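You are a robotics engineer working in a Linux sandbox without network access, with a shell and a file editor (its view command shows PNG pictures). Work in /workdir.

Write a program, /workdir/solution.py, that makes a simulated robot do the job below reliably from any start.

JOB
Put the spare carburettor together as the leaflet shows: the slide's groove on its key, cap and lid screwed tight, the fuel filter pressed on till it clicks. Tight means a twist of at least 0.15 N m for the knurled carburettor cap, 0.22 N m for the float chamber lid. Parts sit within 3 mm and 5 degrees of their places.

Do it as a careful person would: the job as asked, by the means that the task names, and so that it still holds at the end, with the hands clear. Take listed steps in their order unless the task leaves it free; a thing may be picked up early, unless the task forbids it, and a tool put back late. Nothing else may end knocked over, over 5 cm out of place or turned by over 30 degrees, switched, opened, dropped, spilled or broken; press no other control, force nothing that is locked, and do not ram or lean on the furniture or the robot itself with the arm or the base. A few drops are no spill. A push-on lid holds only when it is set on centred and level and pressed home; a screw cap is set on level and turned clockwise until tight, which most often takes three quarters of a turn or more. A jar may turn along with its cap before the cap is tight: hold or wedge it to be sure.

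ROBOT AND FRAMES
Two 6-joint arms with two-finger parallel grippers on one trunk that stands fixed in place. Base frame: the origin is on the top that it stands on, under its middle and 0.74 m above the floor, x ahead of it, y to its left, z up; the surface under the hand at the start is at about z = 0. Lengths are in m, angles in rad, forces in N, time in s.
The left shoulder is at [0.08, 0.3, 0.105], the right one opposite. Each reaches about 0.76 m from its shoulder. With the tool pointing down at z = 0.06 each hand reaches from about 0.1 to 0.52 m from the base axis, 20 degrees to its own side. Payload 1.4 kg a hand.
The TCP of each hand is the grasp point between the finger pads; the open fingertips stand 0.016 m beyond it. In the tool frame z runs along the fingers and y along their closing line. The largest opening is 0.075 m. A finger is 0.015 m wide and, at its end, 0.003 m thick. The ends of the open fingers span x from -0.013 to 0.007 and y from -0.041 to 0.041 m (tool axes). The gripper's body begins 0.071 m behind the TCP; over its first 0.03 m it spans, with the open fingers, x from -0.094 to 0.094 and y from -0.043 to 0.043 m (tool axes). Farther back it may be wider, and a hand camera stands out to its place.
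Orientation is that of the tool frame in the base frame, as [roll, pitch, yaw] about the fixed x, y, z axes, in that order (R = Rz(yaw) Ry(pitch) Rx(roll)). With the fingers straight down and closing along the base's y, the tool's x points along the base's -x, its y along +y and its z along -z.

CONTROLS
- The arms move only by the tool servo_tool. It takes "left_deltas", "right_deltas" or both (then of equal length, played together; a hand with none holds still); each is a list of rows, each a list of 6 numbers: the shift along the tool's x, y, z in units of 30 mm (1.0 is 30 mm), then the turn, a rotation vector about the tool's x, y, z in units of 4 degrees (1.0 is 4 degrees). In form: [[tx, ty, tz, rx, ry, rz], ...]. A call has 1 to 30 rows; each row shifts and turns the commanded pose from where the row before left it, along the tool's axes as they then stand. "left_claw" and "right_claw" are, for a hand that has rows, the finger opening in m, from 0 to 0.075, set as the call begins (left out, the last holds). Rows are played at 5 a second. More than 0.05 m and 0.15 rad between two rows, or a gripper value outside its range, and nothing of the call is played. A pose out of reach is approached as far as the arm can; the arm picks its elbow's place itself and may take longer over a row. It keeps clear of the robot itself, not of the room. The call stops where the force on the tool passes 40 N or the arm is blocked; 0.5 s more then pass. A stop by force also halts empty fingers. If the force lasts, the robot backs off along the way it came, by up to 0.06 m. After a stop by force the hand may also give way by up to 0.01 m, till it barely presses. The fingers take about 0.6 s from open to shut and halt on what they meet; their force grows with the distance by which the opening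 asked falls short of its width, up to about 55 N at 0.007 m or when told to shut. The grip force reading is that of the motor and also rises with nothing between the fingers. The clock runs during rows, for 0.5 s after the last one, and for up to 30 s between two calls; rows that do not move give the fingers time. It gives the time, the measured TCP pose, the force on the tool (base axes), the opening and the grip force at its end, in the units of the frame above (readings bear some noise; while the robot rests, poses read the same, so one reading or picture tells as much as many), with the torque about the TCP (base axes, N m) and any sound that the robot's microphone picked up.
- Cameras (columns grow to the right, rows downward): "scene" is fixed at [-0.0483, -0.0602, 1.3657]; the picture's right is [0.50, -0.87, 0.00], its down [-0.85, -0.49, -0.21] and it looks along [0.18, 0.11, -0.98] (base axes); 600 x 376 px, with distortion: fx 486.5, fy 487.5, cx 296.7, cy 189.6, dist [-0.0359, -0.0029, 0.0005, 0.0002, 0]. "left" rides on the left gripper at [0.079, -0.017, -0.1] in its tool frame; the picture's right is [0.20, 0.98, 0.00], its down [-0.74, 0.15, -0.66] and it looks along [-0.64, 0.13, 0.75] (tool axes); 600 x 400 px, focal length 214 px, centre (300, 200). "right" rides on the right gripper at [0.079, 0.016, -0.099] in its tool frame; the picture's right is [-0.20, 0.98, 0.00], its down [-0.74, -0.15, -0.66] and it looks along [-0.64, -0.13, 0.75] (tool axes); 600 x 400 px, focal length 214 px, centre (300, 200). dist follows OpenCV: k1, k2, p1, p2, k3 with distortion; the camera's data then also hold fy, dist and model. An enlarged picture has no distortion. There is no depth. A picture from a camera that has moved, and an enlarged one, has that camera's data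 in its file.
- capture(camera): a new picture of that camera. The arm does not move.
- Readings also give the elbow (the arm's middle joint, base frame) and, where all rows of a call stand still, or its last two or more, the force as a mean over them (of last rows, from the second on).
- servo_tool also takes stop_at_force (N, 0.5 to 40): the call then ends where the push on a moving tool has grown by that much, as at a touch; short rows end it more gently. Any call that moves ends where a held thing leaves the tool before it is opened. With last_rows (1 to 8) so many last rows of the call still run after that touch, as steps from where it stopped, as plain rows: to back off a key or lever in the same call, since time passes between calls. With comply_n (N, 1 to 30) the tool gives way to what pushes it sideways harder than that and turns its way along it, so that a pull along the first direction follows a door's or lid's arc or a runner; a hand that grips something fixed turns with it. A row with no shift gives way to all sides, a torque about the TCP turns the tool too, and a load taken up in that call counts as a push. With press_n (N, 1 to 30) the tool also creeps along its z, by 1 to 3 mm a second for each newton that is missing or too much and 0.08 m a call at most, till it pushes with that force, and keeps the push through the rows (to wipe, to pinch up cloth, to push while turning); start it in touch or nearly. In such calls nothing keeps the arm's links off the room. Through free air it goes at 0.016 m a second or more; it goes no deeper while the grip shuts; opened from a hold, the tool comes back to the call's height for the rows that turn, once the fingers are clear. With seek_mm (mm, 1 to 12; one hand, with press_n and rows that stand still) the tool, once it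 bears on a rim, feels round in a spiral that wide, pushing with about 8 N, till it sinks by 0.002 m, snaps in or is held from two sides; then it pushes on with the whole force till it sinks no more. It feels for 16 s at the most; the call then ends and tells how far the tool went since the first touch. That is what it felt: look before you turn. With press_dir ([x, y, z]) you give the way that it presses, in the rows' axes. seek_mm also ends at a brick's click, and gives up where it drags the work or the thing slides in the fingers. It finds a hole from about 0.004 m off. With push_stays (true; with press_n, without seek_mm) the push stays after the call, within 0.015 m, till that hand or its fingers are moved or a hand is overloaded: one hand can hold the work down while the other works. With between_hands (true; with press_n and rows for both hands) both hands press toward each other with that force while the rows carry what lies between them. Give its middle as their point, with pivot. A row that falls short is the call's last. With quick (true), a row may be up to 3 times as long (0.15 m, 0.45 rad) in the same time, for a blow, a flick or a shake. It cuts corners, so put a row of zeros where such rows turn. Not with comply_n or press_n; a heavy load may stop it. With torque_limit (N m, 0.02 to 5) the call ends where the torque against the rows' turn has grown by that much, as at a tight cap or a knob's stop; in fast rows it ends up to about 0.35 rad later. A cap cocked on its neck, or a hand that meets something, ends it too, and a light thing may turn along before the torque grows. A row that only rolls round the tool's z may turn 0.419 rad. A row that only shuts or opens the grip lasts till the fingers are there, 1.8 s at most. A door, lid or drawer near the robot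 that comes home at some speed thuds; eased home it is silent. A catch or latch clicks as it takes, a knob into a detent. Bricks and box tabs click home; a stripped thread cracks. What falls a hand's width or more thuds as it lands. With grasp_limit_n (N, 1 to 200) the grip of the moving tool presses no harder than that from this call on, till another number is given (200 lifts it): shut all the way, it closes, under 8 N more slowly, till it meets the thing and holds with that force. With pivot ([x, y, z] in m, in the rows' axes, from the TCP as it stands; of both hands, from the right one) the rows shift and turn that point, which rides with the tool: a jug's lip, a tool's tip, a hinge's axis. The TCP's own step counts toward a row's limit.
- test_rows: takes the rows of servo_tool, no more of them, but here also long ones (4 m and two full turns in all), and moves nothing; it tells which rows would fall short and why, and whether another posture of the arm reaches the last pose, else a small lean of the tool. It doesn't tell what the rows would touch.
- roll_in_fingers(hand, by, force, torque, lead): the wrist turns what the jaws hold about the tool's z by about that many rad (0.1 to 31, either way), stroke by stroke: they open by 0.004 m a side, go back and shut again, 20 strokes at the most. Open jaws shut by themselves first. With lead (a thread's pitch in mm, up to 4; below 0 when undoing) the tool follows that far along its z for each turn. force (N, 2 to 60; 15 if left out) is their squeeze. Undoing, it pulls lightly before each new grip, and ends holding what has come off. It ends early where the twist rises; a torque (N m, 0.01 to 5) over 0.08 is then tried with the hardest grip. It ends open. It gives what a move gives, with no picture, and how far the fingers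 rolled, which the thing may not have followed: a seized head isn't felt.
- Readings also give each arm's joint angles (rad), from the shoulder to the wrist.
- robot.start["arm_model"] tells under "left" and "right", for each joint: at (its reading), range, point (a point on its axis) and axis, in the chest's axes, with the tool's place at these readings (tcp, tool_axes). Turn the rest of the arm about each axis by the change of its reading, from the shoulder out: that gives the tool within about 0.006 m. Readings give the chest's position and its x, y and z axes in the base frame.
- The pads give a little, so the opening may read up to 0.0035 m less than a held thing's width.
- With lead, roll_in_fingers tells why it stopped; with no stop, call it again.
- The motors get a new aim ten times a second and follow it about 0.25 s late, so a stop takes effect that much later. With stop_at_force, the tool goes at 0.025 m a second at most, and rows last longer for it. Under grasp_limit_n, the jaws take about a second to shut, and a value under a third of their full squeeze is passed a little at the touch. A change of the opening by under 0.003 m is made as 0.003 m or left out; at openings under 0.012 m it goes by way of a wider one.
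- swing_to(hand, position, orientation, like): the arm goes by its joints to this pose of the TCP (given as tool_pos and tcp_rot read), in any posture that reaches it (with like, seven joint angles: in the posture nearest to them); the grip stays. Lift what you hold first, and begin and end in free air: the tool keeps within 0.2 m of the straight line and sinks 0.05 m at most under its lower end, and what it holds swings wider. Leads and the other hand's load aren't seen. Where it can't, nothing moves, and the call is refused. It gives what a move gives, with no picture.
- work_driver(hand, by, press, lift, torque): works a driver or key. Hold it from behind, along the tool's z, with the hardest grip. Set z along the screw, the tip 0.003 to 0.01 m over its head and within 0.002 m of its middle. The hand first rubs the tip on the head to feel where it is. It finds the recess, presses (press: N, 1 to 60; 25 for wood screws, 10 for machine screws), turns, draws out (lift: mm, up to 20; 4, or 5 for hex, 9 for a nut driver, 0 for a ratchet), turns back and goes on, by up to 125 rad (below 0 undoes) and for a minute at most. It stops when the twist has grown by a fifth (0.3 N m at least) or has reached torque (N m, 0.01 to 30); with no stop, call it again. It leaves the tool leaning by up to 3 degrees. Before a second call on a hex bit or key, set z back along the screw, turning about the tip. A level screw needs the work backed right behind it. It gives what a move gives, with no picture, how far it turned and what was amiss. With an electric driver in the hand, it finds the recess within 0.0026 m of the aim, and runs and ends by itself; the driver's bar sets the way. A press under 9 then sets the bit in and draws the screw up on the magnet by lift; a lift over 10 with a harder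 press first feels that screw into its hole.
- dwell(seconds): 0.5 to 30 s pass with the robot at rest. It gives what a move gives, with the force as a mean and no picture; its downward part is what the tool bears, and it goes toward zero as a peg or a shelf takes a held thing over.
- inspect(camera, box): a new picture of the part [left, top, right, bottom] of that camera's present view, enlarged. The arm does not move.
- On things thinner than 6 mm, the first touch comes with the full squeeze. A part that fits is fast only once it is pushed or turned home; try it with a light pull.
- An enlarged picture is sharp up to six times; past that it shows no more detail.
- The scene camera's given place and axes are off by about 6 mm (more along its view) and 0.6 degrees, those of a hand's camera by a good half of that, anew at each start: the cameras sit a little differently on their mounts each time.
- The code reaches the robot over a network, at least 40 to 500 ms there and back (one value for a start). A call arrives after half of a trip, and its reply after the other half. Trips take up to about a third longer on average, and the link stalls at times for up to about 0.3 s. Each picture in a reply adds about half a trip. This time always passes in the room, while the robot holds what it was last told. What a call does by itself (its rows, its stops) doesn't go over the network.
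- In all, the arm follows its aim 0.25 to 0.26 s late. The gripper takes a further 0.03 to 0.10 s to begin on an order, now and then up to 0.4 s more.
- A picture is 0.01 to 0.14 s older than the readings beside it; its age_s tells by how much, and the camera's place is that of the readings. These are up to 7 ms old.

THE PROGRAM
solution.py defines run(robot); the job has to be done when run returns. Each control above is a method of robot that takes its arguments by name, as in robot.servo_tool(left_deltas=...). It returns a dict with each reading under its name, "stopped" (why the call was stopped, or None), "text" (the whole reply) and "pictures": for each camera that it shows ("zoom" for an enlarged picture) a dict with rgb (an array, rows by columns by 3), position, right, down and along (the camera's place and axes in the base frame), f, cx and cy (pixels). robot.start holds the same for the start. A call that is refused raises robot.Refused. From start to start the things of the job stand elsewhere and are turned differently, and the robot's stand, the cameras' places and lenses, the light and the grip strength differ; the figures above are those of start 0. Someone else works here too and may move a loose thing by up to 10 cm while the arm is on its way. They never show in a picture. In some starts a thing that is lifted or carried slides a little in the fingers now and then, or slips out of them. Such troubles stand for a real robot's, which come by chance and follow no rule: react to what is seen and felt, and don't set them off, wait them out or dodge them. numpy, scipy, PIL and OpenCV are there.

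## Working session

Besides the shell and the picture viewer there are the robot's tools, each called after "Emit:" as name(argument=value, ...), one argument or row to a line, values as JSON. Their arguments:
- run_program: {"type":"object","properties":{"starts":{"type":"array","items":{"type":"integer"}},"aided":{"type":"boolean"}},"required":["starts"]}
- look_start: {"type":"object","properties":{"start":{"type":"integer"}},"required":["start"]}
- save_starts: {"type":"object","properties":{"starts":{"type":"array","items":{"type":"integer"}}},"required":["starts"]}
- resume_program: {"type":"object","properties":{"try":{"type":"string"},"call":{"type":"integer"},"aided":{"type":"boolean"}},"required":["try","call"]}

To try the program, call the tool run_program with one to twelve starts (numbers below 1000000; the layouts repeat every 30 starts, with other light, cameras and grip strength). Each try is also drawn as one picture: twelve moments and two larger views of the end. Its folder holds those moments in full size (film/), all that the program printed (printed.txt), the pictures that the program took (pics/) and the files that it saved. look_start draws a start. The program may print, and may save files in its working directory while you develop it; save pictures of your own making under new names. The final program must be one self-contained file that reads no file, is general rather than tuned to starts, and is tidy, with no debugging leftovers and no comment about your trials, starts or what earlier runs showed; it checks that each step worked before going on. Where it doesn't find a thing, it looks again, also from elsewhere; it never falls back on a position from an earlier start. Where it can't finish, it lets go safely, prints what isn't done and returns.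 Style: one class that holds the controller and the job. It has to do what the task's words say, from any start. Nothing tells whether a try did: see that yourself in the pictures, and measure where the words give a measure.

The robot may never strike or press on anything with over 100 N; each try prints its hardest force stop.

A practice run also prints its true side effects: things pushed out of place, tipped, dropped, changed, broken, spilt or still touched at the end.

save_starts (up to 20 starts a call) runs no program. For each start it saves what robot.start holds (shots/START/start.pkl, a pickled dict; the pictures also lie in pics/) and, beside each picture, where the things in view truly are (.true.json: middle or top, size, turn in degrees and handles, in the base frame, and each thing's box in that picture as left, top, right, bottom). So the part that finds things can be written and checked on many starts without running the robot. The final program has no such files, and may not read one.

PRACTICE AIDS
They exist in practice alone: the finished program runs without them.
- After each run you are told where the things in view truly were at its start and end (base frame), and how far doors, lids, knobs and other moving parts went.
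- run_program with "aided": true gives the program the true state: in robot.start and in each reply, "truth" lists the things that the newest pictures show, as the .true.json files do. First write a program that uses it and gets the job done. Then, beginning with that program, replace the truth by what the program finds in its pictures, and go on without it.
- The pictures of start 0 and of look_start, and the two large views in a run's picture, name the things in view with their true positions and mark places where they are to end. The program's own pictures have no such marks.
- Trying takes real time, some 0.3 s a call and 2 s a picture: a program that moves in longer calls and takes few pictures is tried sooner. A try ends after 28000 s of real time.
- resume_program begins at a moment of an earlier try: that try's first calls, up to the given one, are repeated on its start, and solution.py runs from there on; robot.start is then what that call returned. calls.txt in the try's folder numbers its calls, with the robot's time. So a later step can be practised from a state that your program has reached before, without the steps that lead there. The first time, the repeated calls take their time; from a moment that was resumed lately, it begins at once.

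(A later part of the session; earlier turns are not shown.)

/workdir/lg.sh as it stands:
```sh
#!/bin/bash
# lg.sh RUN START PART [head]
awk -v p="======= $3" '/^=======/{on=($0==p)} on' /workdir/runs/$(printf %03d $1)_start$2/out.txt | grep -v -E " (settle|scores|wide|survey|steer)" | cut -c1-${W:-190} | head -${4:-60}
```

```bash
cd /workdir; cat src/k_core.py src/l_plan.py
```

```text
class Trouble(Exception):
    """Something that keeps the job from going on."""


class Assembler:
    """The controller of both arms, what they know of the table, and the job."""

    HANDS = {'left': 1, 'right': -1}

    def __init__(self, robot):
        self.robot, self.state = robot, robot.start
        self.arms = {}
        for hand in self.HANDS:
            arm = build_arm(robot.start['arm_model'][hand], robot.start['chest position'])
            picture = robot.start['pictures'][hand]
            camera = pose(1000 * np.array(picture['position']),
                          np.array([picture[k] for k in ('right', 'down', 'along')]).T)
            arm.update(mount=from_six(to_six(inv(self.reading(hand)) @ camera)),
                       aim=self.reading(hand), sightings=[], snags=[], load=None)
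            self.arms[hand] = arm
        self.body, self.fitted, self.active, self.last_seen = None, [], None, {}
        self.things = {'leaflet': (shift(385, 40), join((shift(0, -150), LEAFLET), (shift(0, 150), LEAFLET)))}

    # -------------------------------------------------------------- readings

    def reading(self, hand):
        return pose(1000 * np.array(self.state[hand + '_tool_pos']),
                    Rotation.from_euler('xyz', self.state[hand + '_tcp_rot']).as_matrix())

    def angles(self, hand):
        return angles_of(self.arms[hand], self.reading(hand))

    def tool(self, hand):
        """Where the tool truly is, as far as the arm's errors are known."""
        return tool_at(self.arms[hand], self.angles(hand), self.arms[hand]['errors'])

    def gap(self, hand):
        return 1000 * self.state[hand + '_finger_gap']

    def squeeze(self, hand):
        return self.state[hand + '_finger_force']

    # -------------------------------------------------------------- moving

    def play(self, hand, way, wait=1, gap=None, **options):
        """Sends the tool through the poses, given as read; False if it didn't get through."""
        arm = self.arms[hand]
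        way = np.concatenate([[arm['aim']], np.reshape(way, (-1, 4, 4))])
        way = np.concatenate([way[:1]] + [steps(A, B, 45, 0.145) for A, B in chain(way)] + [way[-1:]] * wait)
        rows = (to_six(inv(way[:-1]) @ way[1:]) / np.repeat([30, 4 * DEG], 3)).round(5).tolist()
        if gap is not None:
            options[hand + '_claw'] = float(np.clip(gap, 0, 75)) / 1000
        for first in range(0, len(rows), 30):
            self.state = self.robot.servo_tool(**{hand + '_deltas': rows[first:first + 30]}, **options)
            if 'out of reach' in self.state['text']:
                arm['snags'].append(angles_of(arm, way[-1]))
            if self.state['stopped'] or 'out of reach' in self.state['text']:
                arm['aim'] = self.reading(hand)
                return False
        arm['aim'] = way[-1]
        return True

    def follow(self, hand, way, **options):
        """Takes the tool through the true poses."""
        arm = self.arms[hand]
        return self.play(hand, tool_at(arm, solve(arm, way)), **options)

    def line(self, hand, goal, step=15.0, **options):
        """Takes the tool straight to the true pose, by that many mm a row."""
        self.arms[hand]['aim'] = self.reading(hand)
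        return self.follow(hand, steps(self.tool(hand), goal, step, step / 200), **options)

    def rise(self, hand, by):
        """Lifts the tool straight up, or by the shoulder alone where another joint is at its end."""
        if not self.line(hand, shift(z=by) @ self.tool(hand), 6, wait=2) and 'out of reach' in self.state['text']:
            way = self.angles(hand) - np.outer(np.linspace(0, by / 300, 5), np.eye(6)[1])
            self.play(hand, tool_at(self.arms[hand], way), wait=2)

    def set_gap(self, hand, gap, **options):
        self.play(hand, [], wait=4, gap=gap, **options)

    def obstacles(self, hand, without=()):
        """What this hand has to keep clear of, but the table and its own arm; the other arm is parked."""
        pieces = [item for name, item in self.things.items() if name not in without]
        pieces.append((shift(*np.mean([base_of(arm)[:2, 3] for arm in self.arms.values()], 0)), POLE))
        for other, arm in self.arms.items():
            pieces.append((shift(*base_of(arm)[:2, 3]), ARM_BASE))
            if other != hand:
                q = self.parked(other)
                P = np.vstack([place(tool_at(arm, q, arm['errors']), gripper_points(75)), *upper_arm(arm, q)])
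                ways = unit(corners((-1, 0, 1), (-1, 0, 1), (-1, 0, 1)))
                pieces.append((shift(), shape(hulls=[P[(P @ ways.T).argmax(0)] + 25 * ways])))
        return join(*pieces)

    def room(self, hand, q, points, solid, floor=0.0):
        """Clearance of the arm and of these points of the tool at each set of joint angles."""
        arm = self.arms[hand]
        tool = tool_at(arm, q, arm['errors'])
        P = place(tool, points)
        wrist = place(tool @ inv(arm['tip']) @ turn(X, -q[..., 5]) @ turn(Z, -q[..., 4]), WRIST)
        return np.min([own_room(arm, q, P), P[..., 2].min(-1) - floor, clearance(solid, np.concatenate([P, wrist], -2)),
                       clearance(solid, upper_arm(arm, q)[1][..., None, :]) - 60], 0)

    def carried_points(self, hand):
        points, load = gripper_points(self.gap(hand)), self.arms[hand]['load']
        return points if load is None else np.vstack([points, place(load['grip'], load['points'])])

    def route(self, hand, start, goal):
        """Joint angles, row by row, of a way through free air, high over the table; None if there is none."""
        arm, points, solid = self.arms[hand], self.carried_points(hand), self.obstacles(hand)
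        stops = []
        for q in (start, goal):
            stops += [q + (0, *lift, 0, 0) for lift in ((-.15, 0, 0), (-.3, 0, 0), (-.5, .3, .1), (-.7, .3, .2))]
            stops += [solve(arm, move @ tool_at(arm, q, arm['errors'])) for move in shift(z=np.array([25, 60]))]
            stops += [np.r_[q[0], self.parked(hand)[1:5], roll] for roll in (start[5], goal[5])]
        stops = np.vstack([start, goal, np.clip(stops, arm['limits'][:, 0] + 0.03, arm['limits'][:, 1] - 0.03)])
        least = np.full(len(stops), 3.0)
        least[:2] = np.minimum(3, self.room(hand, stops[:2], points, solid) - 0.5)
        costs = np.floor(norm((stops[:, None] - stops) / (.05, .05, .06, .1, .1, .13), axis=2)) + 1
        legs = {}
        while True:
            total, onward = dijkstra(costs.T, indices=1, return_predecessors=True)
            if total[0] == np.inf:
                return None
            path = [0]
            while path[-1] != 1:
                path.append(onward[path[-1]])
            fresh = [leg for leg in chain(path) if leg not in legs]
            if not fresh:
                return np.vstack([legs[leg] for leg in chain(path)])
            for i, j in fresh:
                way = legs[i, j] = np.linspace(stops[i], stops[j], int(costs[i, j]) + 1)[1:]
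                room = self.room(hand, way, points, solid)
                height = place(tool_at(arm, way, arm['errors']), points)[..., 2].min(-1)
                costs[i, j] += (np.maximum(25 - room, 0) ** 2).sum() / 20 + np.maximum(65 - height, 0).sum() / 4
                if room.min() < min(least[i], least[j]):
                    costs[i, j] = np.inf

    def travel(self, hand, goal):
        """Goes to the joint angles through free air; False if the arm doesn't get there."""
        arm = self.arms[hand]
        way = self.route(hand, self.angles(hand), goal)
        if way is None:
            self.debug('NO ROUTE')
        arm['aim'] = self.reading(hand)
        there = way is not None and self.play(hand, tool_at(arm, way), wait=2)
        if not there and 'left the tool' not in self.state['text']:
            arm['snags'].append(goal)
        return there

    def parked(self, hand):
        arm = self.arms[hand]
        return solve(arm, shift(*base_of(arm)[:2, 3]) @ turn(Z, 0.3 * self.HANDS[hand])
                     @ shift(250, 0, 200) @ turn(Y, -0.3) @ DOWN)

    def park(self, hand):
        for _ in range(3):
            if np.abs(self.angles(hand) - self.parked(hand)).max() < 0.1 or self.travel(hand, self.parked(hand)):
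                return
            self.rise(hand, 20)
        raise Trouble(f'the {hand} arm finds no way back')

    def get_clear(self, hand, points):
        """Rises if these points of the tool are close to anything."""
        for _ in range(2):
            if self.room(hand, self.angles(hand), points, self.obstacles(hand)) < 4:
                self.rise(hand, 20)

    def take_turn(self, hand, gap):
        """Parks the other arm, and sets the opening of this hand in free air."""
        self.active = hand
        self.park('right' if hand == 'left' else 'left')
        if abs(self.gap(hand) - gap) > 2:
            self.get_clear(hand, np.vstack([gripper_points(g) for g in np.linspace(self.gap(hand), gap, 9)]))
            self.set_gap(hand, gap, grasp_limit_n=200)

    def feasible(self, hand, goals, gap, least, floor=0.0, without=(), slack=0.04):
        """Joint angles for the tool poses, and which of them can be taken with that clearance."""
        q = solve(self.arms[hand], goals)
        good = joint_room(self.arms[hand], q) > slack
        good[good] = self.room(hand, q[good], gripper_points(gap), self.obstacles(hand, without), floor) > least
        return q, good

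    # -------------------------------------------------------------- seeing

    def view(self, hand, points=None, margin=0.0, box=None):
        """A picture of the hand's camera, enlarged to the points if any are given."""
        arm = self.arms[hand]
        camera = self.tool(hand) @ arm['mount']
        if points is not None:
            whole = self.robot.start['pictures'][hand]
            uv = project(dict(camera=camera, f=whole['f'], centre=np.array([300, 200])), points)
            margin *= whole['f'] / norm(points.mean(0) - camera[:3, 3])
            half = np.clip(((np.ptp(uv, axis=0) / 2 + margin) / (3, 2)).max(), 17, 100)
            half = round(half) * np.array([3, 2])
            middle = np.clip(((uv.min(0) + uv.max(0)) / 2).round(), half, (600, 400) - half)
            box = np.r_[middle - half, middle + half]
        if box is None:
            picture = self.robot.capture(camera=hand)['pictures'][hand]
        else:
            picture = self.robot.inspect(camera=hand, box=[int(b) for b in box])['pictures']['zoom']
        return make_view(picture, camera, join((self.tool(hand), gripper_cover(self.gap(hand)))))

    def find_mount(self, hand):
        """Corrects the camera's place on the hand by the fingers' outlines at three openings."""
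        arm = self.arms[hand]
        views, edges = [], []
        for gap, box in ((74, (195, 135, 405, 275)), (35, (237, 140, 363, 224)), (6, (246, 140, 354, 212))):
            self.set_gap(hand, gap)
            views.append(dict(self.view(hand, box=box), camera=arm['mount'], cover=shape()))
            edges.append(finger_edges(self.gap(hand)))
        guesses = [shift(x * 0.75, y, x * 0.65) for x, y in zip(*grid((-5, 0, 5), (-4, 0, 4)))]
        fits = [fit_edges(views, edges, T, (2, 1.5, 1, .6, .4, .3), (4, 4, 4, .004, .004, .004)) for T in guesses]
        T, score = best(fits)
        arm['mount'] = inv(T) @ arm['mount']
        return score

    def note_sighting(self, hand, seen, known):
        """Adds a sighting of a thing whose pose is known, and fits the arm's errors anew."""
        arm = self.arms[hand]
        seen = inv(self.tool(hand)) @ seen
        spread = np.repeat([0.3, 0.0014], 3) * max(1, norm(seen[:3, 3] - arm['mount'][:3, 3]) / 180) ** 2
        arm['sightings'].append((self.angles(hand), seen, known, spread))
        arm['errors'] = fit_errors(arm, arm['sightings'])

    def framed(self, hand, tools, points, border):
        """From which of the tool poses the camera has all the points in its picture."""
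        Q = place(inv(tools @ self.arms[hand]['mount']), points)
        uv = Q[..., :2] / np.maximum(Q[..., 2:], 1) * self.robot.start['pictures'][hand]['f']
        behind_fingers = uv[..., 1] > np.abs(uv[..., 0]) - 20 - border
        return ((np.abs(uv) < np.array([300, 200]) - border).all(-1) & ~behind_fingers).all(-1)

    def set_body(self, T):
        """Takes note of where the body stands, with the parts that are in it so far."""
        self.body = shift(*T[:2, 3]) @ turn(Z, np.arctan2(T[1, 0], T[0, 0]))
        self.things['body'] = (self.body, join((shift(), BODY), *((seat_of(n), PARTS[n]['shape']) for n in self.fitted)))

    def body_in(self, view, starts, near, anew):
        """The body's likeliest pose, by its colours and then by its edges, and whether that is sure.

        starts: poses to try as they are; anew: whether it may stand anywhere about the pose that is near.
        """
        pixels = plate_pixels(view, near[:3, 3])
        if pixels is not None:
            rough = [near]
            if anew:
                middle, size, angle = cv2.minAreaRect(np.float32(ground(view, pixels, 9)[:, :2]))
                yaw = angle * DEG + PI / 2 * (size[0] > size[1])
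                rough = [shift(*middle) @ turn(Z, yaw + half) for half in (0, PI)]
                near = shift(*middle)
            starts = starts + [fit_edges([mask_view(view, pixels)], PLATE_RIM, T, (30, 20, 12, 8, 5, 3, 2),
                                         (10, 10, 10, .02, .02, .1), 4)[0] for T in rough]
        fits = [fit_edges([view], BODY, start, (3, 2.5, 2, 1.5, 1, 1, .6, .5, .4)) for start in starts]
        T, score = max(fits, key=lambda fit: fit[1], default=(near, 0.0))
        self.debug('body', view, BODY, T, score, to_six(inv(near) @ T) * [1, 1, 1, 57, 57, 57], np.array([f[1] for f in fits]))
        return (T if score > 0.48 else near), score > 0.48

    def sight_body(self, hand, guess):
        """Takes the body as a landmark if it shows; gives the best guess of its pose."""
        sightings = len(self.arms[hand]['sightings'])
        view = self.view(hand, place(guess, np.vstack([PLATE, (0, 30, 94)])), 10 if sightings > 2 else 40)
        T, seen = self.body_in(view, [guess] if sightings else [], guess, self.body is None)
        if not seen:
            return T
        if self.body is None:
            self.set_body(T)
            self.things['walls'] = (self.body, WALLS)
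        self.note_sighting(hand, T @ shift(z=60), self.body @ shift(z=60))
        return self.body

    def find_body(self, hand):
        """Looks for the body from high above, as it is no longer where it was."""
        guess = self.body
        for way in (0.0, 0.0, 0.9, -0.9):
            if self.look_at(hand, guess[:3, 3] + 40 * X, 210, 130, way):
                guess, seen = self.body_in(self.view(hand, place(guess, PLATE), 60), [guess], guess, True)
                if seen:
                    return self.set_body(guess)
        raise Trouble('the carburettor body is not to be seen')

    def calibrate(self, hand):
        """Learns the arm's errors by looking at the carburettor body from many postures."""
        arm = self.arms[hand]
        guess = shift(215, 25) if self.body is None else self.body
        yaw, lean, side, back, height = grid(np.arange(-180, 180, 15) * DEG, np.arange(-20, 31, 10) * DEG,
                                             np.array([-20, 0, 20]) * DEG, (0, 30, 60), (90, 130, 170))
        tried = np.zeros((0, 6))
        while len(arm['sightings']) < 9 and len(tried) < 18:
            bearing = np.arctan2(*(guess[:3, 3] - arm['links'][0])[1::-1])
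            goals = (shift(*guess[:2, 3], 40) @ turn(Z, bearing + yaw) @ turn(Y, -lean) @ turn(X, side)
                     @ shift(-back, 0, height) @ DOWN)
            fresh = len(arm['sightings']) < 3
            keep = self.framed(hand, goals, place(guess, np.vstack([PLATE, (0, 30, 75)])), 18 if fresh else 4)
            q, good = self.feasible(hand, goals[keep], 0, 25, 90 if self.body is not None else 125, slack=0.06)
            novelty = norm((q[:, None] - tried) * (1, 2, 2, 2, 1.5, 0.7), axis=2).min(1, initial=9)
            if not arm['sightings']:
                novelty = np.minimum(novelty, 0.5) + (height / 300 - np.abs(side) - 0.3 * np.abs(yaw))[keep]
            if not good.any():
                break
            tried = np.vstack([tried, q[np.where(good, novelty, -np.inf).argmax()]])
            if self.travel(hand, tried[-1]):
                guess = self.sight_body(hand, guess)
        if len(arm['sightings']) < 4:
            raise Trouble(f'the {hand} camera does not find the carburettor body')

    def look_at(self, hand, point, reach, floor, way=0.0):
        """Takes the camera to where it has the point before the fingers, about reach mm off.

        way: how far the view should come from the side rather than from the arm's base.
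        """
        yaw, lean, far = grid(np.arange(-180, 180, 15) * DEG, np.arange(-10, 46, 5) * DEG, (0.8, 1, 1.2))
        bearing = np.arctan2(*(point - self.arms[hand]['links'][0])[1::-1])
        goals = pose(point) @ turn(Z, bearing + yaw) @ turn(Y, -lean) @ shift(-5, 0, reach * far) @ DOWN
        q, good = self.feasible(hand, goals, self.gap(hand), 15, floor)
        cost = 0.3 * np.abs(wrap(yaw - way)) + np.abs(lean) + np.abs(far - 1)
        return any(self.travel(hand, q[k]) for k in np.flatnonzero(good)[np.argsort(cost[good])][:3])

    def look_down(self, hand, point, sides=Z[None], elsewhere=False):
        """Takes the camera close over the point, as nearly in one of these directions from it as it can."""
        yaw, lean, back, height = grid(YAWS[::2], np.arange(-20, 21, 10) * DEG, (0, 20, 40, 60), (30, 50))
        goals = pose(point) @ turn(Z, yaw) @ turn(Y, lean) @ shift(back, 0, height) @ DOWN
        q, good = self.feasible(hand, goals, self.gap(hand), 8)
        good &= self.framed(hand, goals, point + corners((-20, 20), (-20, 20), (0,)), 5)
        eye = unit((goals @ self.arms[hand]['mount'])[:, :3, 3] - point)
        far = norm(q - self.angles(hand), axis=1)
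        cost = np.maximum(np.arccos((eye @ sides.T).max(1)), 17 * DEG) + (np.abs(far - 1.2) / 4 if elsewhere else far / 20)
        return any(self.travel(hand, q[k]) for k in np.flatnonzero(good)[np.argsort(cost[good])][:3])

    # -------------------------------------------------------------- planning

    def ease(self, hand, name, tools, stages, spare):
        """How easily the tool takes each pose, 1 at best; minus infinity where it cannot.

        A stage is a rise, a way back along the fingers, the openings and the clearance needed there.
        spare: mm of clearance to have on top of that, with some play in the joints to match.
        """
        arm, solid = self.arms[hand], self.obstacles(hand, (name,))
        merit = np.full(len(tools), 1.0)
        for rise, back, gaps, least in stages:
            some = np.flatnonzero(merit > 0)
            q = solve(arm, shift(z=rise) @ tools[some] @ shift(z=-back))
            merit[some] = np.minimum(merit[some], (joint_room(arm, q) - 0.03 * (1 + spare)) / 0.3)
            for snag in arm['snags']:
                merit[some[norm(q - snag, axis=1) < 0.3]] = 0
            q, some = q[merit[some] > 0], some[merit[some] > 0]
            points = np.vstack([gripper_points(gap) for gap in gaps])
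            room = self.room(hand, q, points, solid) - least - spare
            own = own_room(arm, q, place(tool_at(arm, q, arm['errors']), points))
            merit[some] = np.min([merit[some], room, 0.5 + room / 8, own / 35], 0)
        return np.where(merit > 0, merit - 0.03 / np.maximum(merit, 0.01) - tilt_of(tools @ DOWN), -np.inf)

    def pick_ease(self, hand, name, tools, spare=1.2, margin=8):
        """How easily the part is taken or laid down with these tool poses; the arm's own side is best."""
        width = PARTS[name]['width']
        gap = min(75, width + margin)
        graze = 2 if name == 'washer' else 1  # the fingertips may brush what the part lies on
        stages = (graze, 0, (gap, width), 0), (0, BACK, (gap,), 2), (LIFT, 0, (gap,), 2)
        across = np.maximum(-self.HANDS[hand] * tools[:, 1, 3] - 100, 0)
        return self.ease(hand, name, tools, stages, spare) - across / 300

    def seat_ease(self, hand, name, grasps, spare=1.0):
        """How easily the part is put in with these grasps, and the height for letting it go."""
        part = PARTS[name]
        merits = []
        for drop in part['drops']:
            gaps = (part['width'], part['width'] + 8)
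            stages = (0, 0, gaps, 0), (max(part['mouth'] + 10 - drop, 22), 0, gaps, 2)
            merits.append(self.ease(hand, name, self.body @ seat_of(name, drop) @ grasps, stages, spare)
                          - (drop - part['drops'][0]) / 8)
        return np.max(merits, 0), np.array(part['drops'])[np.argmax(merits, 0)]

    def grasp_table(self, name, T=None):
        """The merit of each hand and grasp for the part resting at T, or else for putting it in."""
        grasps = grasps_of(name)
        tools = (self.body if T is None else T) @ grasps
        askew = 0.05 if T is None or tilt_of(T) > 0.7 else np.sin(tilt_of(T)) + 0.05
        lean = (81 if name == 'needle' and T is None else 66) * DEG
        some = (-tools[..., 2, 2] > np.cos(lean)) & (np.abs(tools[..., 2, 1]) < askew)
        table = np.full((2, *some.shape), -np.inf)
        for k, hand in enumerate(self.HANDS):
            table[k, some] = (self.seat_ease(hand, name, grasps[some])[0] if T is None
                              else self.pick_ease(hand, name, tools[some]))
        return table - np.resize(DEPTHS, table.shape[-1]) / 20

    def free_spots(self, name):
        """A few places on the table or on a board, with room about them and within easy reach."""
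        P = corners(np.arange(160, 461, 20), np.arange(-480, 481, 20), (0,))
        boards = [hand + ' board' for hand in self.HANDS if hand + ' board' in self.things]
        room = clearance(self.obstacles(None, (name, *boards)), P[:, None] + 12 * Z)
        for board in boards:
            inside = ((95, 100) - np.abs(place(inv(self.things[board][0]), P)[:, :2])).min(1)
            room = np.minimum(room, np.abs(inside) + 15 * (inside > 0))
            P[inside > 0, 2] = 9
        spots = []
        for arm in self.arms.values():
            merit = np.minimum(room, 70) - np.abs(norm(P[:, :2] - base_of(arm)[:2, 3], axis=1) - 290) / 5 - np.abs(P[:, 1]) / 20
            merit[room < PARTS[name]['radius'] + 25] = -np.inf
            for _ in range(3):
                if merit.max() > -np.inf:
                    spots.append(P[merit.argmax()])
                    merit[norm(P - spots[-1], axis=1) < 90] = -np.inf
        return spots

    def plan(self, name):
        """The hand and grasp for the part, and where to lay it down if it can't go in from where it is; or None."""
        T, thing = self.things[name]
        upright = tilt_of(T) < 0.7
        keyed = name == 'slide' and upright
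        poses = [T if upright else levelled(T)]
        if name == 'spring' and not upright:
            poses.append(levelled(reversed_of(name, T)))
        starts = np.array([self.grasp_table(name, T) for T in poses])

        def spun(table):
            return table if keyed else table.max(-3, keepdims=True)

        final = spun(self.grasp_table(name))
        merit, rest = starts + final - (np.inf if name == 'slide' and not upright else 0), None
        ways = [resting(name, 0, yaw) for yaw in YAWS[::9 if keyed else 36] if name not in ('needle', 'filter')]
        ways += [resting(name, PI / 2, yaw) for yaw in YAWS[::2] if name != 'washer' and not keyed]
        ways += [resting(name, tilt_of(T), yaw) for yaw in YAWS[::3] if 'upset' in PARTS[name] and tilt_of(T) > 2]
        rests = [pose(spot) @ way for spot in self.free_spots(name) for way in ways] if merit.max() < -2.5 else []
        if rests:
            tables = np.array([spun(self.grasp_table(name, T)) for T in rests])
            worth = np.array([(table + final).max() if name != 'slide' or tilt_of(T) < 0.7 else -np.inf
                              for T, table in zip(rests, tables)])
            onward = np.array([((table + tables).reshape(len(rests), -1).max(1) + worth).max() for table in tables])
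            worth = np.maximum(worth, onward - 3) - 1
            k = np.argmax([(starts + table).max() for table in tables] + worth)
            if (starts + tables[k]).max() + worth[k] > merit.max():
                merit, rest = starts + tables[k] + worth[k], rests[k]
        if merit.max() == -np.inf:
            self.debug('NO PLAN')
            return None
        start, hand, *grasp = np.unravel_index(merit.argmax(), merit.shape)
        self.debug('plan', None, None, None, name, list(self.HANDS)[hand], np.degrees([YAWS[grasp[0]], LEANS[grasp[1]]]), grasp[2], merit.max(), starts[(start, hand, *grasp)], None if rest is None else (rest[:3, 3], rest[:3, 2]))
        self.things[name] = (poses[start], thing)
        return list(self.HANDS)[hand], grasps_of(name)[tuple(grasp)], rest
```

```bash
cd /workdir; cat src/l_find.py src/d_parts.py
```

```text
    # -------------------------------------------------------------- finding

    def lookout(self, hand, reach, bearing):
        """A point on the table at that distance from the arm's base; the bearing in degrees grows outward."""
        base = shift(*base_of(self.arms[hand])[:2, 3])
        return place(base @ turn(Z, self.HANDS[hand] * bearing * DEG), [reach * X])[0]

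    def overlook(self, hand, point, way=0.0):
        """Takes the hand, with shut fingers, high over the point."""
        self.take_turn(hand, 0)
        return self.look_at(hand, point, 170, 90, way)

    def find_furniture(self):
        """Finds the two boards with their stands, and the leaflet."""
        views = []
        for lookouts in ((250, -45), (290, 0), (250, 40)), ((380, -40), (380, 15), (170, 0)):
            for hand in sorted(self.HANDS, key=lambda hand: hand != self.active):
                views += [self.view(hand) for spot in lookouts if self.overlook(hand, self.lookout(hand, *spot))]
            solid = join(self.things['body'], self.things['walls'])
            boards, leaflet = find_boards(views, solid), find_leaflet(views, solid, self.body[0, 3] + 140)
            if leaflet is not None:
                self.things['leaflet'] = (leaflet, LEAFLET)
            self.debug('furniture', None, None, None, len(views), [to_six(T)[[0, 1, 5]] * (1, 1, 57) for T in boards + [leaflet] if T is not None])
            if len(boards) == 2 and leaflet is not None:
                break
        for view in views:
            self.debug('wide', view)
        if len(boards) < 2:
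            raise Trouble('the two parts boards are not to be seen')
        for hand, T in zip(self.HANDS, boards):
            self.things[hand + ' board'], self.things[hand + ' stands'] = (T, BOARD), (T, STANDS[hand])

    def flats(self):
        """The tops that a part may rest on: their poses and half sizes."""
        left, right = (self.things[hand + ' board'][0] for hand in self.HANDS)
        return [(left @ shift(z=9), (95, 100)), (right @ shift(z=9), (95, 100)),
                (right @ WASHER_STAND, (32, 14)), (self.body @ shift(z=12), (61, 81.5))]

    def missing(self):
        return [name for name in PARTS if name not in self.things and name not in self.fitted]

    def middle(self, name):
        return place(self.things[name][0], [PARTS[name]['length'] / 2 * Z])[0]

    def identify(self, hand, spot, names, least=0.46):
        """Takes note of the one of these parts that shows at the spot, if any does."""
        view = behind(self.view(hand, spot[None], 48), self.things['body'])
        fits = [(*recognise(view, name, spot, self.flats()), name) for name in names]
        fits = [(T, score, name) for T, score, name in fits if colour_share(view, name, T) > 0.45]
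        T, score, name = max(fits, key=lambda fit: fit[1], default=(None, 0.0, None))
        self.debug('spot', view, name and PARTS[name]['shape'], T, score, name, spot, T is not None and tilt_of(T) / DEG)
        if score > least:
            self.things[name] = (oriented(view, T) if name == 'slide' else T, PARTS[name]['shape'])

    def scan(self, hand, thorough):
        """Takes note of the missing parts that the camera sees from where it is; thorough: not by colour alone."""
        view = self.view(hand, box=(90, 0, 510, 280))
        self.debug('survey', view)
        shown = open_table(view, self.obstacles(hand, ('right stands',)))
        seen = list(place(self.body, np.linspace((-51, -35, 13), (-51, 35, 13), 5)))
        for name in self.missing():
            spots = colour_spots(view, shown, name)[:5] if 'patch' in PARTS[name] else []
            if thorough and 'outline' in PARTS[name]:
                spots += outline_spots(view, shown, name)[:6]
            for spot in spots:
                known = seen + [self.middle(other) for other in PARTS if other in self.things]
                clear = clearance(join(self.things['walls']), spot[None]) > 40
                if clear and name in self.missing() and norm((np.array(known) - spot)[:, :2], axis=1).min() > 18:
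                    seen.append(spot)
                    self.identify(hand, spot, [n for n in BRASS if n not in self.fitted] if name in BRASS else [name])

    def examine(self, name, elsewhere):
        """Looks at the part from above to be sure how it lies; if it isn't there, it is forgotten."""
        spot = self.last_seen[name] = self.middle(name)
        hand = 'left' if spot[1] > self.body[1, 3] else 'right'
        if self.things[name][0][2, 3] > 45 or name == 'needle' and tilt_of(self.things[name][0]) < 0.3:
            return True
        self.take_turn(hand, 0)
        axis = self.things[name][0][:3, 2]
        sides = unit(np.array([Z + axis, Z - axis])) if name == 'slide' and abs(axis[2]) < 0.5 else Z[None]
        if self.look_down(hand, np.r_[spot[:2], 45], sides, elsewhere) or self.look_at(hand, spot, 90, 55):
            del self.things[name]
            self.identify(hand, spot, [name], 0.36)
        return name in self.things

    def search(self, names):
        """Looks over the table until these parts are found, first where they were last seen; False if not."""
        for way in (0.0, 0.9, -0.9):
            stops = [(hand, self.lookout(hand, *spot)) for hand in self.HANDS for spot in LOOKOUTS]
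            while stops:
                wanted = [name for name in names if name not in self.things]
                if not wanted:
                    return True
                name = wanted[0]
                hand = 'left' if PARTS[name]['site'] is TOWER else 'right'
                if name in self.last_seen:
                    stops.sort(key=lambda stop: norm(stop[1] - self.last_seen[name]))
                else:
                    stops.sort(key=lambda stop: stop[0] != hand)
                hand, point = stops.pop(0)
                if self.overlook(hand, point, way):
                    self.scan(hand, way != 0 or name in self.last_seen)
        return all(name in self.things for name in names)


# ------------------------------------------------------------------ the parts

# Each part's frame has its origin at its lower end and z along its axis.
NOTCH = shape(lines=chain([(-9.6, 1.7, 33.8), (-7.67, 1.7, 33.8), (-7.67, -1.7, 33.8), (-9.6, -1.7, 33.8)]))
BORE = shape(rings=[(6.86, 34, 0)])
GROOVE = shape(lines=[((-9.85, y, 1), (-9.85, y, 33)) for y in (1.6, -1.6)])
BLOCK = shape(lines=[place(turn(Z, k * PI / 2), [(9.88, -7.4, 33.5), (9.88, 7.4, 33.5)]) for k in range(4)],
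              hulls=[corners((-10, 10), (-10, 10), (-2, 33.7))])
BOARD = shape(lines=chain(corners((-95, 95), (-100, 100), (8,))[[0, 1, 3, 2, 0]]),
              hulls=[corners((-95, 95), (-100, 100), (-5, 9))])
PEG = shape(tubes=[(0, 3.5, 0, 21)])
NEEDLE_STAND, WASHER_STAND = shift(40, -45, 11), shift(-45, -45, 17)
RAILS = shape(hulls=[corners((-32, 32), (y - 3, y + 3), (-9, 0)) for y in (11, -11)])
STANDS = {'left': join((NEEDLE_STAND, BLOCK), (shift(-45, 45), PEG)),
          'right': join((WASHER_STAND, RAILS), (shift(45, -45), PEG))}
WALLS = shape(hulls=[corners((-600, 900), (-900, -575), (0, 900)), corners((450, 900), (-900, 900), (0, 900)),
                     corners((-600, 900), (570, 900), (0, 900))])

# The parts in the leaflet's order. patch: least area of its colour; width: between the fingers; holds: heights
# for the grip; squeeze: N; upset: degrees of tilt when upside down; site, seat: where it belongs; leeway: how far over its seat it may be seen;
# mouth, drops: heights of its lower end as it enters, and at which it may be let go; nudge: step
# between tries; twist: N m that it needs.
PARTS = {
    'slide': dict(
        length=34, radius=10, patch=80, width=20, holds=(29, 5),
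        site=TOWER, seat=50, leeway=4.5, mouth=92, drops=(70, 72),
        shape=shape(rings=[(9.83, 33.8, 0), (6.86, 34, 0), (9.99, 0.6, 0)], walls=[(9.98, 1, 9.98, 33)],
                    tubes=[(6.5, 10, 0, 33.8), (1.6, 10, 0, 6)])),
    'needle': dict(
        length=44, radius=3.7, outline=(10, 44), width=7.4, holds=(39.5,), nudge=1.6,
        site=TOWER, seat=32, leeway=4.5, mouth=92, drops=(58, 62, 65),
        shape=shape(rings=[(2.66, 43.78, 0), (3.7, 42.79, 0), (3.7, 33.88, 1)] + [(0.5, 0.22, 1)] * 6,
                    walls=[(3.7, 34.4, 3.7, 42.3), (1.26, 20, 1.26, 33), (0.5, 0.2, 1.26, 20)],
                    tubes=[(0, 3.66, 33.88, 42.79), (0, 0.49, 0.22, 34)])),
    'spring': dict(
        length=26, radius=5.8, patch=40, width=11.6, holds=(22,), nudge=1.1,
        site=TOWER, seat=66, leeway=12, mouth=92, drops=(76, 78, 80.5),
        shape=shape(rings=[(5.71, 0.87, 0), (5.71, 25.52, 0)], walls=[(5.71, 1, 5.71, 25)],
                    tubes=[(0, 5.71, 0, 26)])),
    'cap': dict(
        length=26, radius=17.5, patch=15, outline=(34, 38), width=35, holds=(7.5,), upset=137,
        site=TOWER, seat=83, mouth=92, drops=(86,), twist=0.15,
        shape=shape(rings=[(16.56, 14.28, 0), (17.17, 13.36, -1), (17.25, 0.16, 0), (14, 0.16, 0),
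                           (3.54, 25.84, 0), (1.34, 25.84, 0), (5.61, 15.47, 0)],
                    walls=[(17.29, 1, 17.29, 11), (3.44, 16, 3.44, 22)],
                    tubes=[(0, 17.09, 0.16, 13.4), (0, 15.8, 0.16, 14.28), (0, 4.94, 12, 15.47),
                           (0, 3.16, 12, 25.84)])),
    'float': dict(
        length=36, radius=16.5, patch=150, width=9.6, holds=(31.5,), squeeze=15,
        site=CHAMBER, seat=34, leeway=4.5, mouth=70.3, drops=(45, 49, 53),
        shape=shape(rings=[(14.49, 26.05, 0), (16.47, 23.86, 0), (16.44, 14.05, 0), (16.44, 1.85, 0),
                           (4.33, 36, 0), (1.92, 36, 0), (4.81, 26.05, 0)],
                    walls=[(16.45, 3, 16.45, 22), (4.81, 27, 4.81, 35)],
                    tubes=[(0, 16.44, 1.85, 23.86), (0, 14.4, 0, 26.05), (0, 4.5, 20, 36)])),
    'washer': dict(
        length=2, radius=25.4, patch=25, width=50.8, holds=(1,), squeeze=12,
        site=CHAMBER, seat=61.8, leeway=2.5, mouth=70.3, drops=(66, 68),
        shape=shape(rings=[(25.4, 2, -1), (25.4, 0, 1), (21.8, 2, 1), (21.8, 0, -1)], tubes=[(21.8, 25.4, 0, 2)])),
    'lid': dict(
        length=26, radius=25.5, patch=15, outline=(50, 55), width=51, holds=(6.5,), upset=149,
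        site=CHAMBER, seat=63.3, mouth=70.3, drops=(66,), twist=0.22,
        shape=shape(rings=[(24.58, 12.35, 0), (25.46, 11.23, 1), (25.69, -0.12, 0), (21.6, -0.12, 0)]
                    + [(2.2, 25.7, 0), (3.04, 24.3, -1), (6.26, 15.1, 0)] * 2,
                    walls=[(25.72, 1, 25.72, 11), (3.05, 17, 3.05, 25)],
                    tubes=[(0, 25.43, -0.12, 11.23), (0, 24, -0.12, 12.35), (0, 6.05, 12, 15.1),
                           (0, 2.72, 12, 25.7)])),
    'filter': dict(
        length=49, radius=10.4, patch=80, width=20, holds=(28,),
        site=CHAMBER, seat=79, mouth=89.5, drops=(78,),
        shape=shape(rings=[(5.92, -0.1, 0), (5.92, 12.55, 0), (7.96, 12.55, 0), (10.04, 14.66, 0), (10.81, 22.02, 0),
                           (10.81, 24.8, 0), (10.04, 35.93, 0), (7.96, 37.95, 0), (2.99, 48.9, 0)],
                    walls=[(5.92, 0.5, 5.92, 12.5), (10.04, 15.5, 10.04, 21.5), (10.04, 25.5, 10.04, 35),
                           (2.99, 39, 2.99, 48), (7.96, 12.55, 10.04, 14.66), (10.04, 35.93, 7.96, 37.95)],
                    tubes=[(0, 5.92, -0.1, 20), (0, 7.96, 12.55, 37.95), (0, 10.04, 14.66, 35.93),
                           (0, 10.81, 22.02, 24.8), (0, 2.99, 30, 48.9)])),
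}
BRASS, COLOURED = ('slide', 'cap', 'float', 'lid'), ('slide', 'spring', 'float', 'washer')
KEYED_SLIDE = join(*((shift(), piece) for piece in (PARTS['slide']['shape'], GROOVE, NOTCH, NOTCH)))
LANDMARKS = np.vstack([LABEL, place(CHAMBER, ring(26, 70)), place(TOWER, ring(18, 92))])

SLIDE_TOP = PARTS['slide']['seat'] + PARTS['slide']['length']
BACK, LIFT = 40, 45
BEDDED = 4, 4, .02, .005, .005, .3  # leeway of a fit that keeps a part flat on what it rests on
LOOKOUTS = (290, -5), (290, -50), (190, -45), (290, 35), (400, -35), (400, 22), (400, -5), (190, 35), (130, 0), (330, -75)
NUDGES = (0, 0), (1, 0), (-1, 0), (0, 1), (0, -1), (2, 0), (-2, 0), (1, 1), (-1, -1), (1, -1), (-1, 1)
YAWS, LEANS, DEPTHS = np.arange(0, 360, 10) * DEG, np.arange(-180, 180, 5) * DEG, np.array([11, 13, 14.5])


def grasps_of(name):
    """Poses of the tool in the part's frame: by yaw about the part, lean, and place of the grip."""
    holds, depths = grid(PARTS[name]['holds'], DEPTHS)
    return shift(z=holds) @ turn(Z, YAWS[:, None, None]) @ turn(Y, LEANS[:, None]) @ DOWN @ shift(2, 0, -depths)


def reversed_of(name, T):
    """The part's pose with its ends swapped."""
    return T @ shift(z=PARTS[name]['length']) @ DOWN


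def seat_of(name, z=None):
    """The part's pose in the body's frame when it is home, or at that height over its seat."""
    return PARTS[name]['site'] @ shift(z=PARTS[name]['seat'] if z is None else z)


def resting(name, tilt, heading=0.0):
    """The part's pose when it rests on the level z = 0 at that tilt, with its middle over the origin."""
    T = turn(Y, tilt) @ shift(z=-PARTS[name]['length'] / 2)
    lowest = min(place(T, [(x, 0, z)])[0, 2] for _, _, r, *ends in PARTS[name]['shape']['tubes']
                 for x in (r, -r) for z in ends)
    return shift(z=-lowest) @ turn(Z, heading) @ T


def levelled(T):
    """The pose, turned about its own z so that its y lies level."""
    return T @ turn(Z, np.arctan2(-T[2, 1], -T[2, 0]))


def hull_points(thing):
    """Points on the rims of a round thing's solids."""
    return np.vstack([place(T, ring(outer, z, 8)) for T, _, outer, *ends in thing['tubes'] for z in ends])


def seen_from(T, view):
    """The view, with the world taken to be the frame T."""
    return dict(view, camera=inv(T) @ view['camera'], cover=join((inv(T), view['cover'])))


def behind(view, *pieces):
    """The view, with these pairs of a pose and a shape standing before the lens too."""
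    return dict(view, cover=join((shift(), view['cover']), *pieces))


def spring_overlap(view, T):
    """How well the spring at that pose fills the outline that the view holds, from 0 to 1."""
    P = place(T, np.vstack([ring(5.71, z) for z in np.linspace(0.87, 25.52, 12)]))
    P = P[in_sight(view, P)]
    both = np.array([view['soft'], mask_view(view, project(view, P) if len(P) else [(0, 0)])['soft']])
    return (both.min(0).sum() / (both.max(0).sum() + 1000)) ** 2


def fit_part(view, thing, T, sigmas, leeway, inner=np.eye(4)):
    """Fits a part from the pose T @ inner, turning it about T; gives its pose and a score."""
    T, score = fit_edges([view], join((inner, thing)), T, sigmas, leeway, 0.6)
    return T @ inner, spring_overlap(view, T @ inner) if 'spring' in view else score


def fit_held(view, thing, tool, grip, steady):
    """The pose in the fingers of a part that may have slid down or swung; and the score of the fit.

    steady: it is taken to keep its lean, as its outline hardly tells a swing from a change of distance.
    """
    leans, swings, good = ((.005, .002), (0,), 0.75) if steady else ((.02, .04), (-8, -4, 0, 4, 8), 0.55)
    good -= 0.25 * (steady and 'spring' not in view)
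    across = unit(tool[:3, 1] * (1, 1, 0))
    pads = pose(place(tool, [PADS])[0], np.c_[np.cross(across, Z), across, Z])
    view, held = seen_from(pads, view), inv(pads) @ tool @ grip

    def fit(slid, swung):
        T, score = fit_part(view, thing, shift(z=-slid) @ turn(Y, swung * DEG), (1.2, 1, .7, .5, .4, .3, .25),
                            (.7, .5, .7, *leans, .05), held)
        return inv(tool) @ pads @ T, score - 0.004 * abs(slid) - 0.002 * abs(swung)

    fits = [fit(*moved) for moved in zip(*grid((-3, 0, 3), swings))]
    if best(fits)[1] < good:
        fits += [fit(*moved) for moved in zip(*grid((-9, -6, -3, 0, 3, 6), np.arange(-36, 37, 6)))]
    return best(fits)


def fit_on_site(view, name, body):
    """The part's pose in or on its place, level or cocked; and the score of the fit."""
    part = PARTS[name]

    def fit(start, sigmas, leeway, doubt):
        T, score = fit_part(view, part['shape'], start, sigmas, leeway)
        return T, score - doubt

    fits = [fit(body @ seat_of(name, z), (.7, .5, .4, .3), (.25, .25, .5, .02, .02, .01), 0)
            for z in np.arange(part['seat'] - 2, part['mouth'] + 1)]
    for down, yaw, tilt in zip(*grid((0, 4, 8), np.arange(8) * PI / 4, np.array([9, 17, 30, 45]) * DEG)):
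        start = body @ seat_of(name, part['mouth'] - down) @ turn(Z, yaw) @ turn(Y, tilt)
        fits.append(fit(start, (1.5, 1, .7, .5, .4, .3), (2, 2, 2, .1, .1, .01), 0.1))
    return best(fits)
```

```bash
cd /workdir; W=170 ./lg.sh 48 79 slide 60; grep -n "def gripper_points" -A22 src/*.py; grep -n "WRIST\b" src/a_geo.py src/c_shapes.py
```

```text
======= slide
  287 #105 spot 0.76 slide [196.42 407.38  10.62] 88.02
  287 #105 plan slide left [180. 100.] 3 -5.08 -0.31 (array([151.5 , 105.28,  10.  ]), array([0.5 , 0.87, 0.  ]))
  322 #108 lying slide 0.75 [-1.26 -0.04  2.1  -0.2  -1.51  0.  ]
  328 #112 lying slide 0.78 [-0.01 -0.1   0.1  -0.16  0.13  0.  ]
  336 #116 grip 18.90 50.90
  338 #118 held slide 0.69 [-0.04  0.04  0.25] [-0.32 -0.01 -0.21] 18.90 50.60
  351 #121 held slide 0.70 [-0.05 -0.14  0.22] [ 0.11 -0.09 -0.22] 18.90 51.20
  371 #130 spot 0.85 slide [160.22 119.99  10.24] 89.73
  371 #130 plan slide left [  0. -50.] 1 -2.00 -0.53 (array([160.,  20.,   0.]), array([0., 0., 1.]))
  414 #134 lying slide 0.70 [-1.15  2.42 -0.05  0.63  0.35  0.01]
  418 #137 lying slide 0.62 [-0.18 -0.51  0.12 -0.39  2.9  -0.02]
   ! servo_tool stopped in row 3 (left hand): the force on the tool passed its limit at 67 N (the readings are from after the stop); the commanded pose is now the measure
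  437 #143 spot 0.78 slide [158.23 118.56  10.19] 87.44
  437 #143 plan slide left [  0. -50.] 1 -1.95 -0.48 (array([160.,  20.,   0.]), array([0., 0., 1.]))
  483 #147 lying slide 0.73 [-2.2   1.89  0.09  0.13  2.36 -0.  ]
  488 #151 lying slide 0.61 [-0.31  0.04 -0.04 -0.32  2.96 -0.02]
   ! servo_tool stopped in row 3 (left hand): the force on the tool passed its limit at 40 N (the readings are from after the stop); the commanded pose is now the measure
  507 #157 spot 0.78 slide [158.02 118.56  10.2 ] 87.40
  507 #157 plan slide left [  0. -50.] 1 -1.94 -0.48 (array([160.,  20.,   0.]), array([0., 0., 1.]))
  552 #161 lying slide 0.73 [-2.08  1.73  0.22 -0.02  2.34 -0.  ]
  558 #165 lying slide 0.63 [-0.36 -0.22  0.41 -0.35  3.05 -0.02]
   ! servo_tool stopped in row 3 (left hand): the force on the tool passed its limit at 60 N (the readings are from after the stop); the commanded pose is now the measure
  576 #171 spot 0.78 slide [158.38 118.88  10.13] 87.50
  576 #171 plan slide left [  0. -50.] 1 -1.93 -0.46 (array([160.,  20.,   0.]), array([0., 0., 1.]))
  622 #175 lying slide 0.73 [-1.67  1.09  1.19 -0.18  2.09 -0.  ]
  627 #179 lying slide 0.62 [-0.57  0.   -0.46 -0.15  3.16 -0.01]
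   ! servo_tool stopped in row 3 (left hand): the force on the tool passed its limit at 49 N (the readings are from after the stop); the commanded pose is now the measure
  646 #185 spot 0.78 slide [158.46 118.71  10.19] 87.36
  646 #185 plan slide left [  0. -50.] 1 -1.91 -0.45 (array([160.,  20.,   0.]), array([0., 0., 1.]))
  691 #189 lying slide 0.74 [-1.82  1.87  0.43  0.13  2.39 -0.  ]
  697 #193 lying slide 0.62 [-0.37 -0.27 -0.44 -0.38  3.02 -0.02]
   ! servo_tool stopped in row 3 (left hand): the force on the tool passed its limit at 49 N (the readings are from after the stop); the commanded pose is now the measure
  716 #199 spot 0.77 slide [157.9  118.36  10.12] 87.47
  716 #199 plan slide left [  0. -50.] 1 -1.95 -0.49 (array([160.,  20.,   0.]), array([0., 0., 1.]))
  761 #203 lying slide 0.73 [-2.04  1.73  0.81 -0.22  2.32 -0.  ]
  764 #205 lying slide 0.63 [-0.26 -0.45 -0.03 -0.18  2.96 -0.01]
   ! servo_tool stopped in row 3 (left hand): the force on the tool passed its limit at 48 N (the readings are from after the stop); the commanded pose is now the measure
  782 #211 spot 0.77 slide [158.79 118.7    9.99] 87.39
  782 #211 plan slide left [  0. -50.] 1 -1.95 -0.48 (array([160.,  20.,   0.]), array([0., 0., 1.]))
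  828 #215 lying slide 0.73 [-2.2   1.73  0.32  0.14  2.34  0.  ]
  833 #219 lying slide 0.62 [-0.48 -0.6   0.16 -0.54  3.06 -0.03]
   ! servo_tool stopped in row 3 (left hand): the force on the tool passed its limit at 40 N (the readings are from after the stop); the commanded pose is now the measure
  852 #225 spot 0.77 slide [158.36 118.69  10.32] 87.47
  852 #225 plan slide left [  0. -50.] 2 -1.95 -0.41 (array([160.,  20.,   0.]), array([0., 0., 1.]))
  897 #229 lying slide 0.73 [-2.08  1.33  1.14 -0.25  2.21 -0.  ]
  903 #233 lying slide 0.72 [-0.22  0.44 -0.04  0.13  0.31  0.  ]
   ! servo_tool stopped in row 3 (left hand): the force on the tool passed its limit at 40 N (the readings are from after the stop); the commanded pose is now the measure
  915 #238 spot 0.74 slide [158.57 119.36  10.83] 89.25
  915 #238 plan slide left [  0. -50.] 0 -2.04 -0.67 (array([160.,  20.,   0.]), array([0., 0., 1.]))
  954 #241 lying slide 0.63 [-0.66  1.97 -2.36 -0.12  0.29 -0.  ]
  959 #245 lying slide 0.63 [ 0.09 -0.06 -0.06 -0.06  1.93 -0.  ]
  976 #250 spot 0.77 slide [158.02 118.4    9.9 ] 87.41
  976 #250 plan slide left [  0. -50.] 2 -1.96 -0.42 (array([160.,  20.,   0.]), array([0., 0., 1.]))
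 1022 #254 lying slide 0.73 [-2.47  1.82  0.74 -0.18  2.36 -0.  ]
 1027 #258 lying slide 0.62 [-0.23 -0.24  0.16 -0.39  3.32 -0.02]
   ! servo_tool stopped in row 3 (left hand): the force on the tool passed its limit at 40 N (the readings are from after the stop); the commanded pose is now the measure
 1046 #264 spot 0.78 slide [158.76 119.11  10.15] 87.47
 1046 #264 plan slide left [  0. -50.] 1 -1.94 -0.48 (array([160.,  20.,   0.]), array([0., 0., 1.]))
 1091 #268 lying slide 0.73 [-2.06  1.63  0.8   0.06  2.2  -0.  ]
src/c_shapes.py:34:def gripper_points(gap):
src/c_shapes.py-35-    """Points on the fingers, the body, the camera and the wrist, in the tool frame."""
src/c_shapes.py-36-    levels = (16, 12, 7, 0, -7, -14, -24, -38, -52)
src/c_shapes.py-37-    cuts = np.stack([np.interp(-np.array(levels), -FINGER[:, 0], column) for column in FINGER.T], 1)
src/c_shapes.py-38-    motors = [ring(r, z, 10) - 44 * X for r, z in ((32, -130), (62, -150), (66, -200))]
src/c_shapes.py-39-    return np.vstack([finger_points(cuts, gap, 1, 4), finger_points(cuts, gap, -1, 4),
src/c_shapes.py-40-                      corners(np.linspace(-95, 10, 5), np.linspace(-48, 48, 5), (-62,)),
src/c_shapes.py-41-                      corners((-95, 10), (-48, 0, 48), (-92,)),
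src/c_shapes.py-42-                      corners((45, 72, 102), (-33, 0, 33), (-92, -130))] + motors)
src/c_shapes.py-43-
src/c_shapes.py-44-
src/c_shapes.py-45-def clearance(solid, P):
src/c_shapes.py-46-    """How far the points P (..., n, 3) stay from the shape's solids at the least."""
src/c_shapes.py-47-    room = np.full(P.shape[:-2], 100.0)
src/c_shapes.py-48-    P = P.astype(np.float32)
src/c_shapes.py-49-    for T, inner, outer, bottom, top in solid['tubes']:
src/c_shapes.py-50-        Q = (P - np.float32(T[:3, 3])) @ np.float32(T[:3, :3])
src/c_shapes.py-51-        r = np.hypot(Q[..., 0], Q[..., 1])
src/c_shapes.py-52-        out = np.maximum(r - outer, inner - r) if inner else r - outer
src/c_shapes.py-53-        room = np.minimum(room, np.maximum(out, np.maximum(bottom - Q[..., 2], Q[..., 2] - top)).min(-1))
src/c_shapes.py-54-    for T, planes in solid['hulls']:
src/c_shapes.py-55-        planes = np.float32(planes @ inv(T))
src/c_shapes.py-56-        out = planes[:, :3] @ P.reshape(-1, 3).T + planes[:, 3:]
src/c_shapes.py:9:WRIST = corners((-100, 30), (-32, 32), (95,))
```

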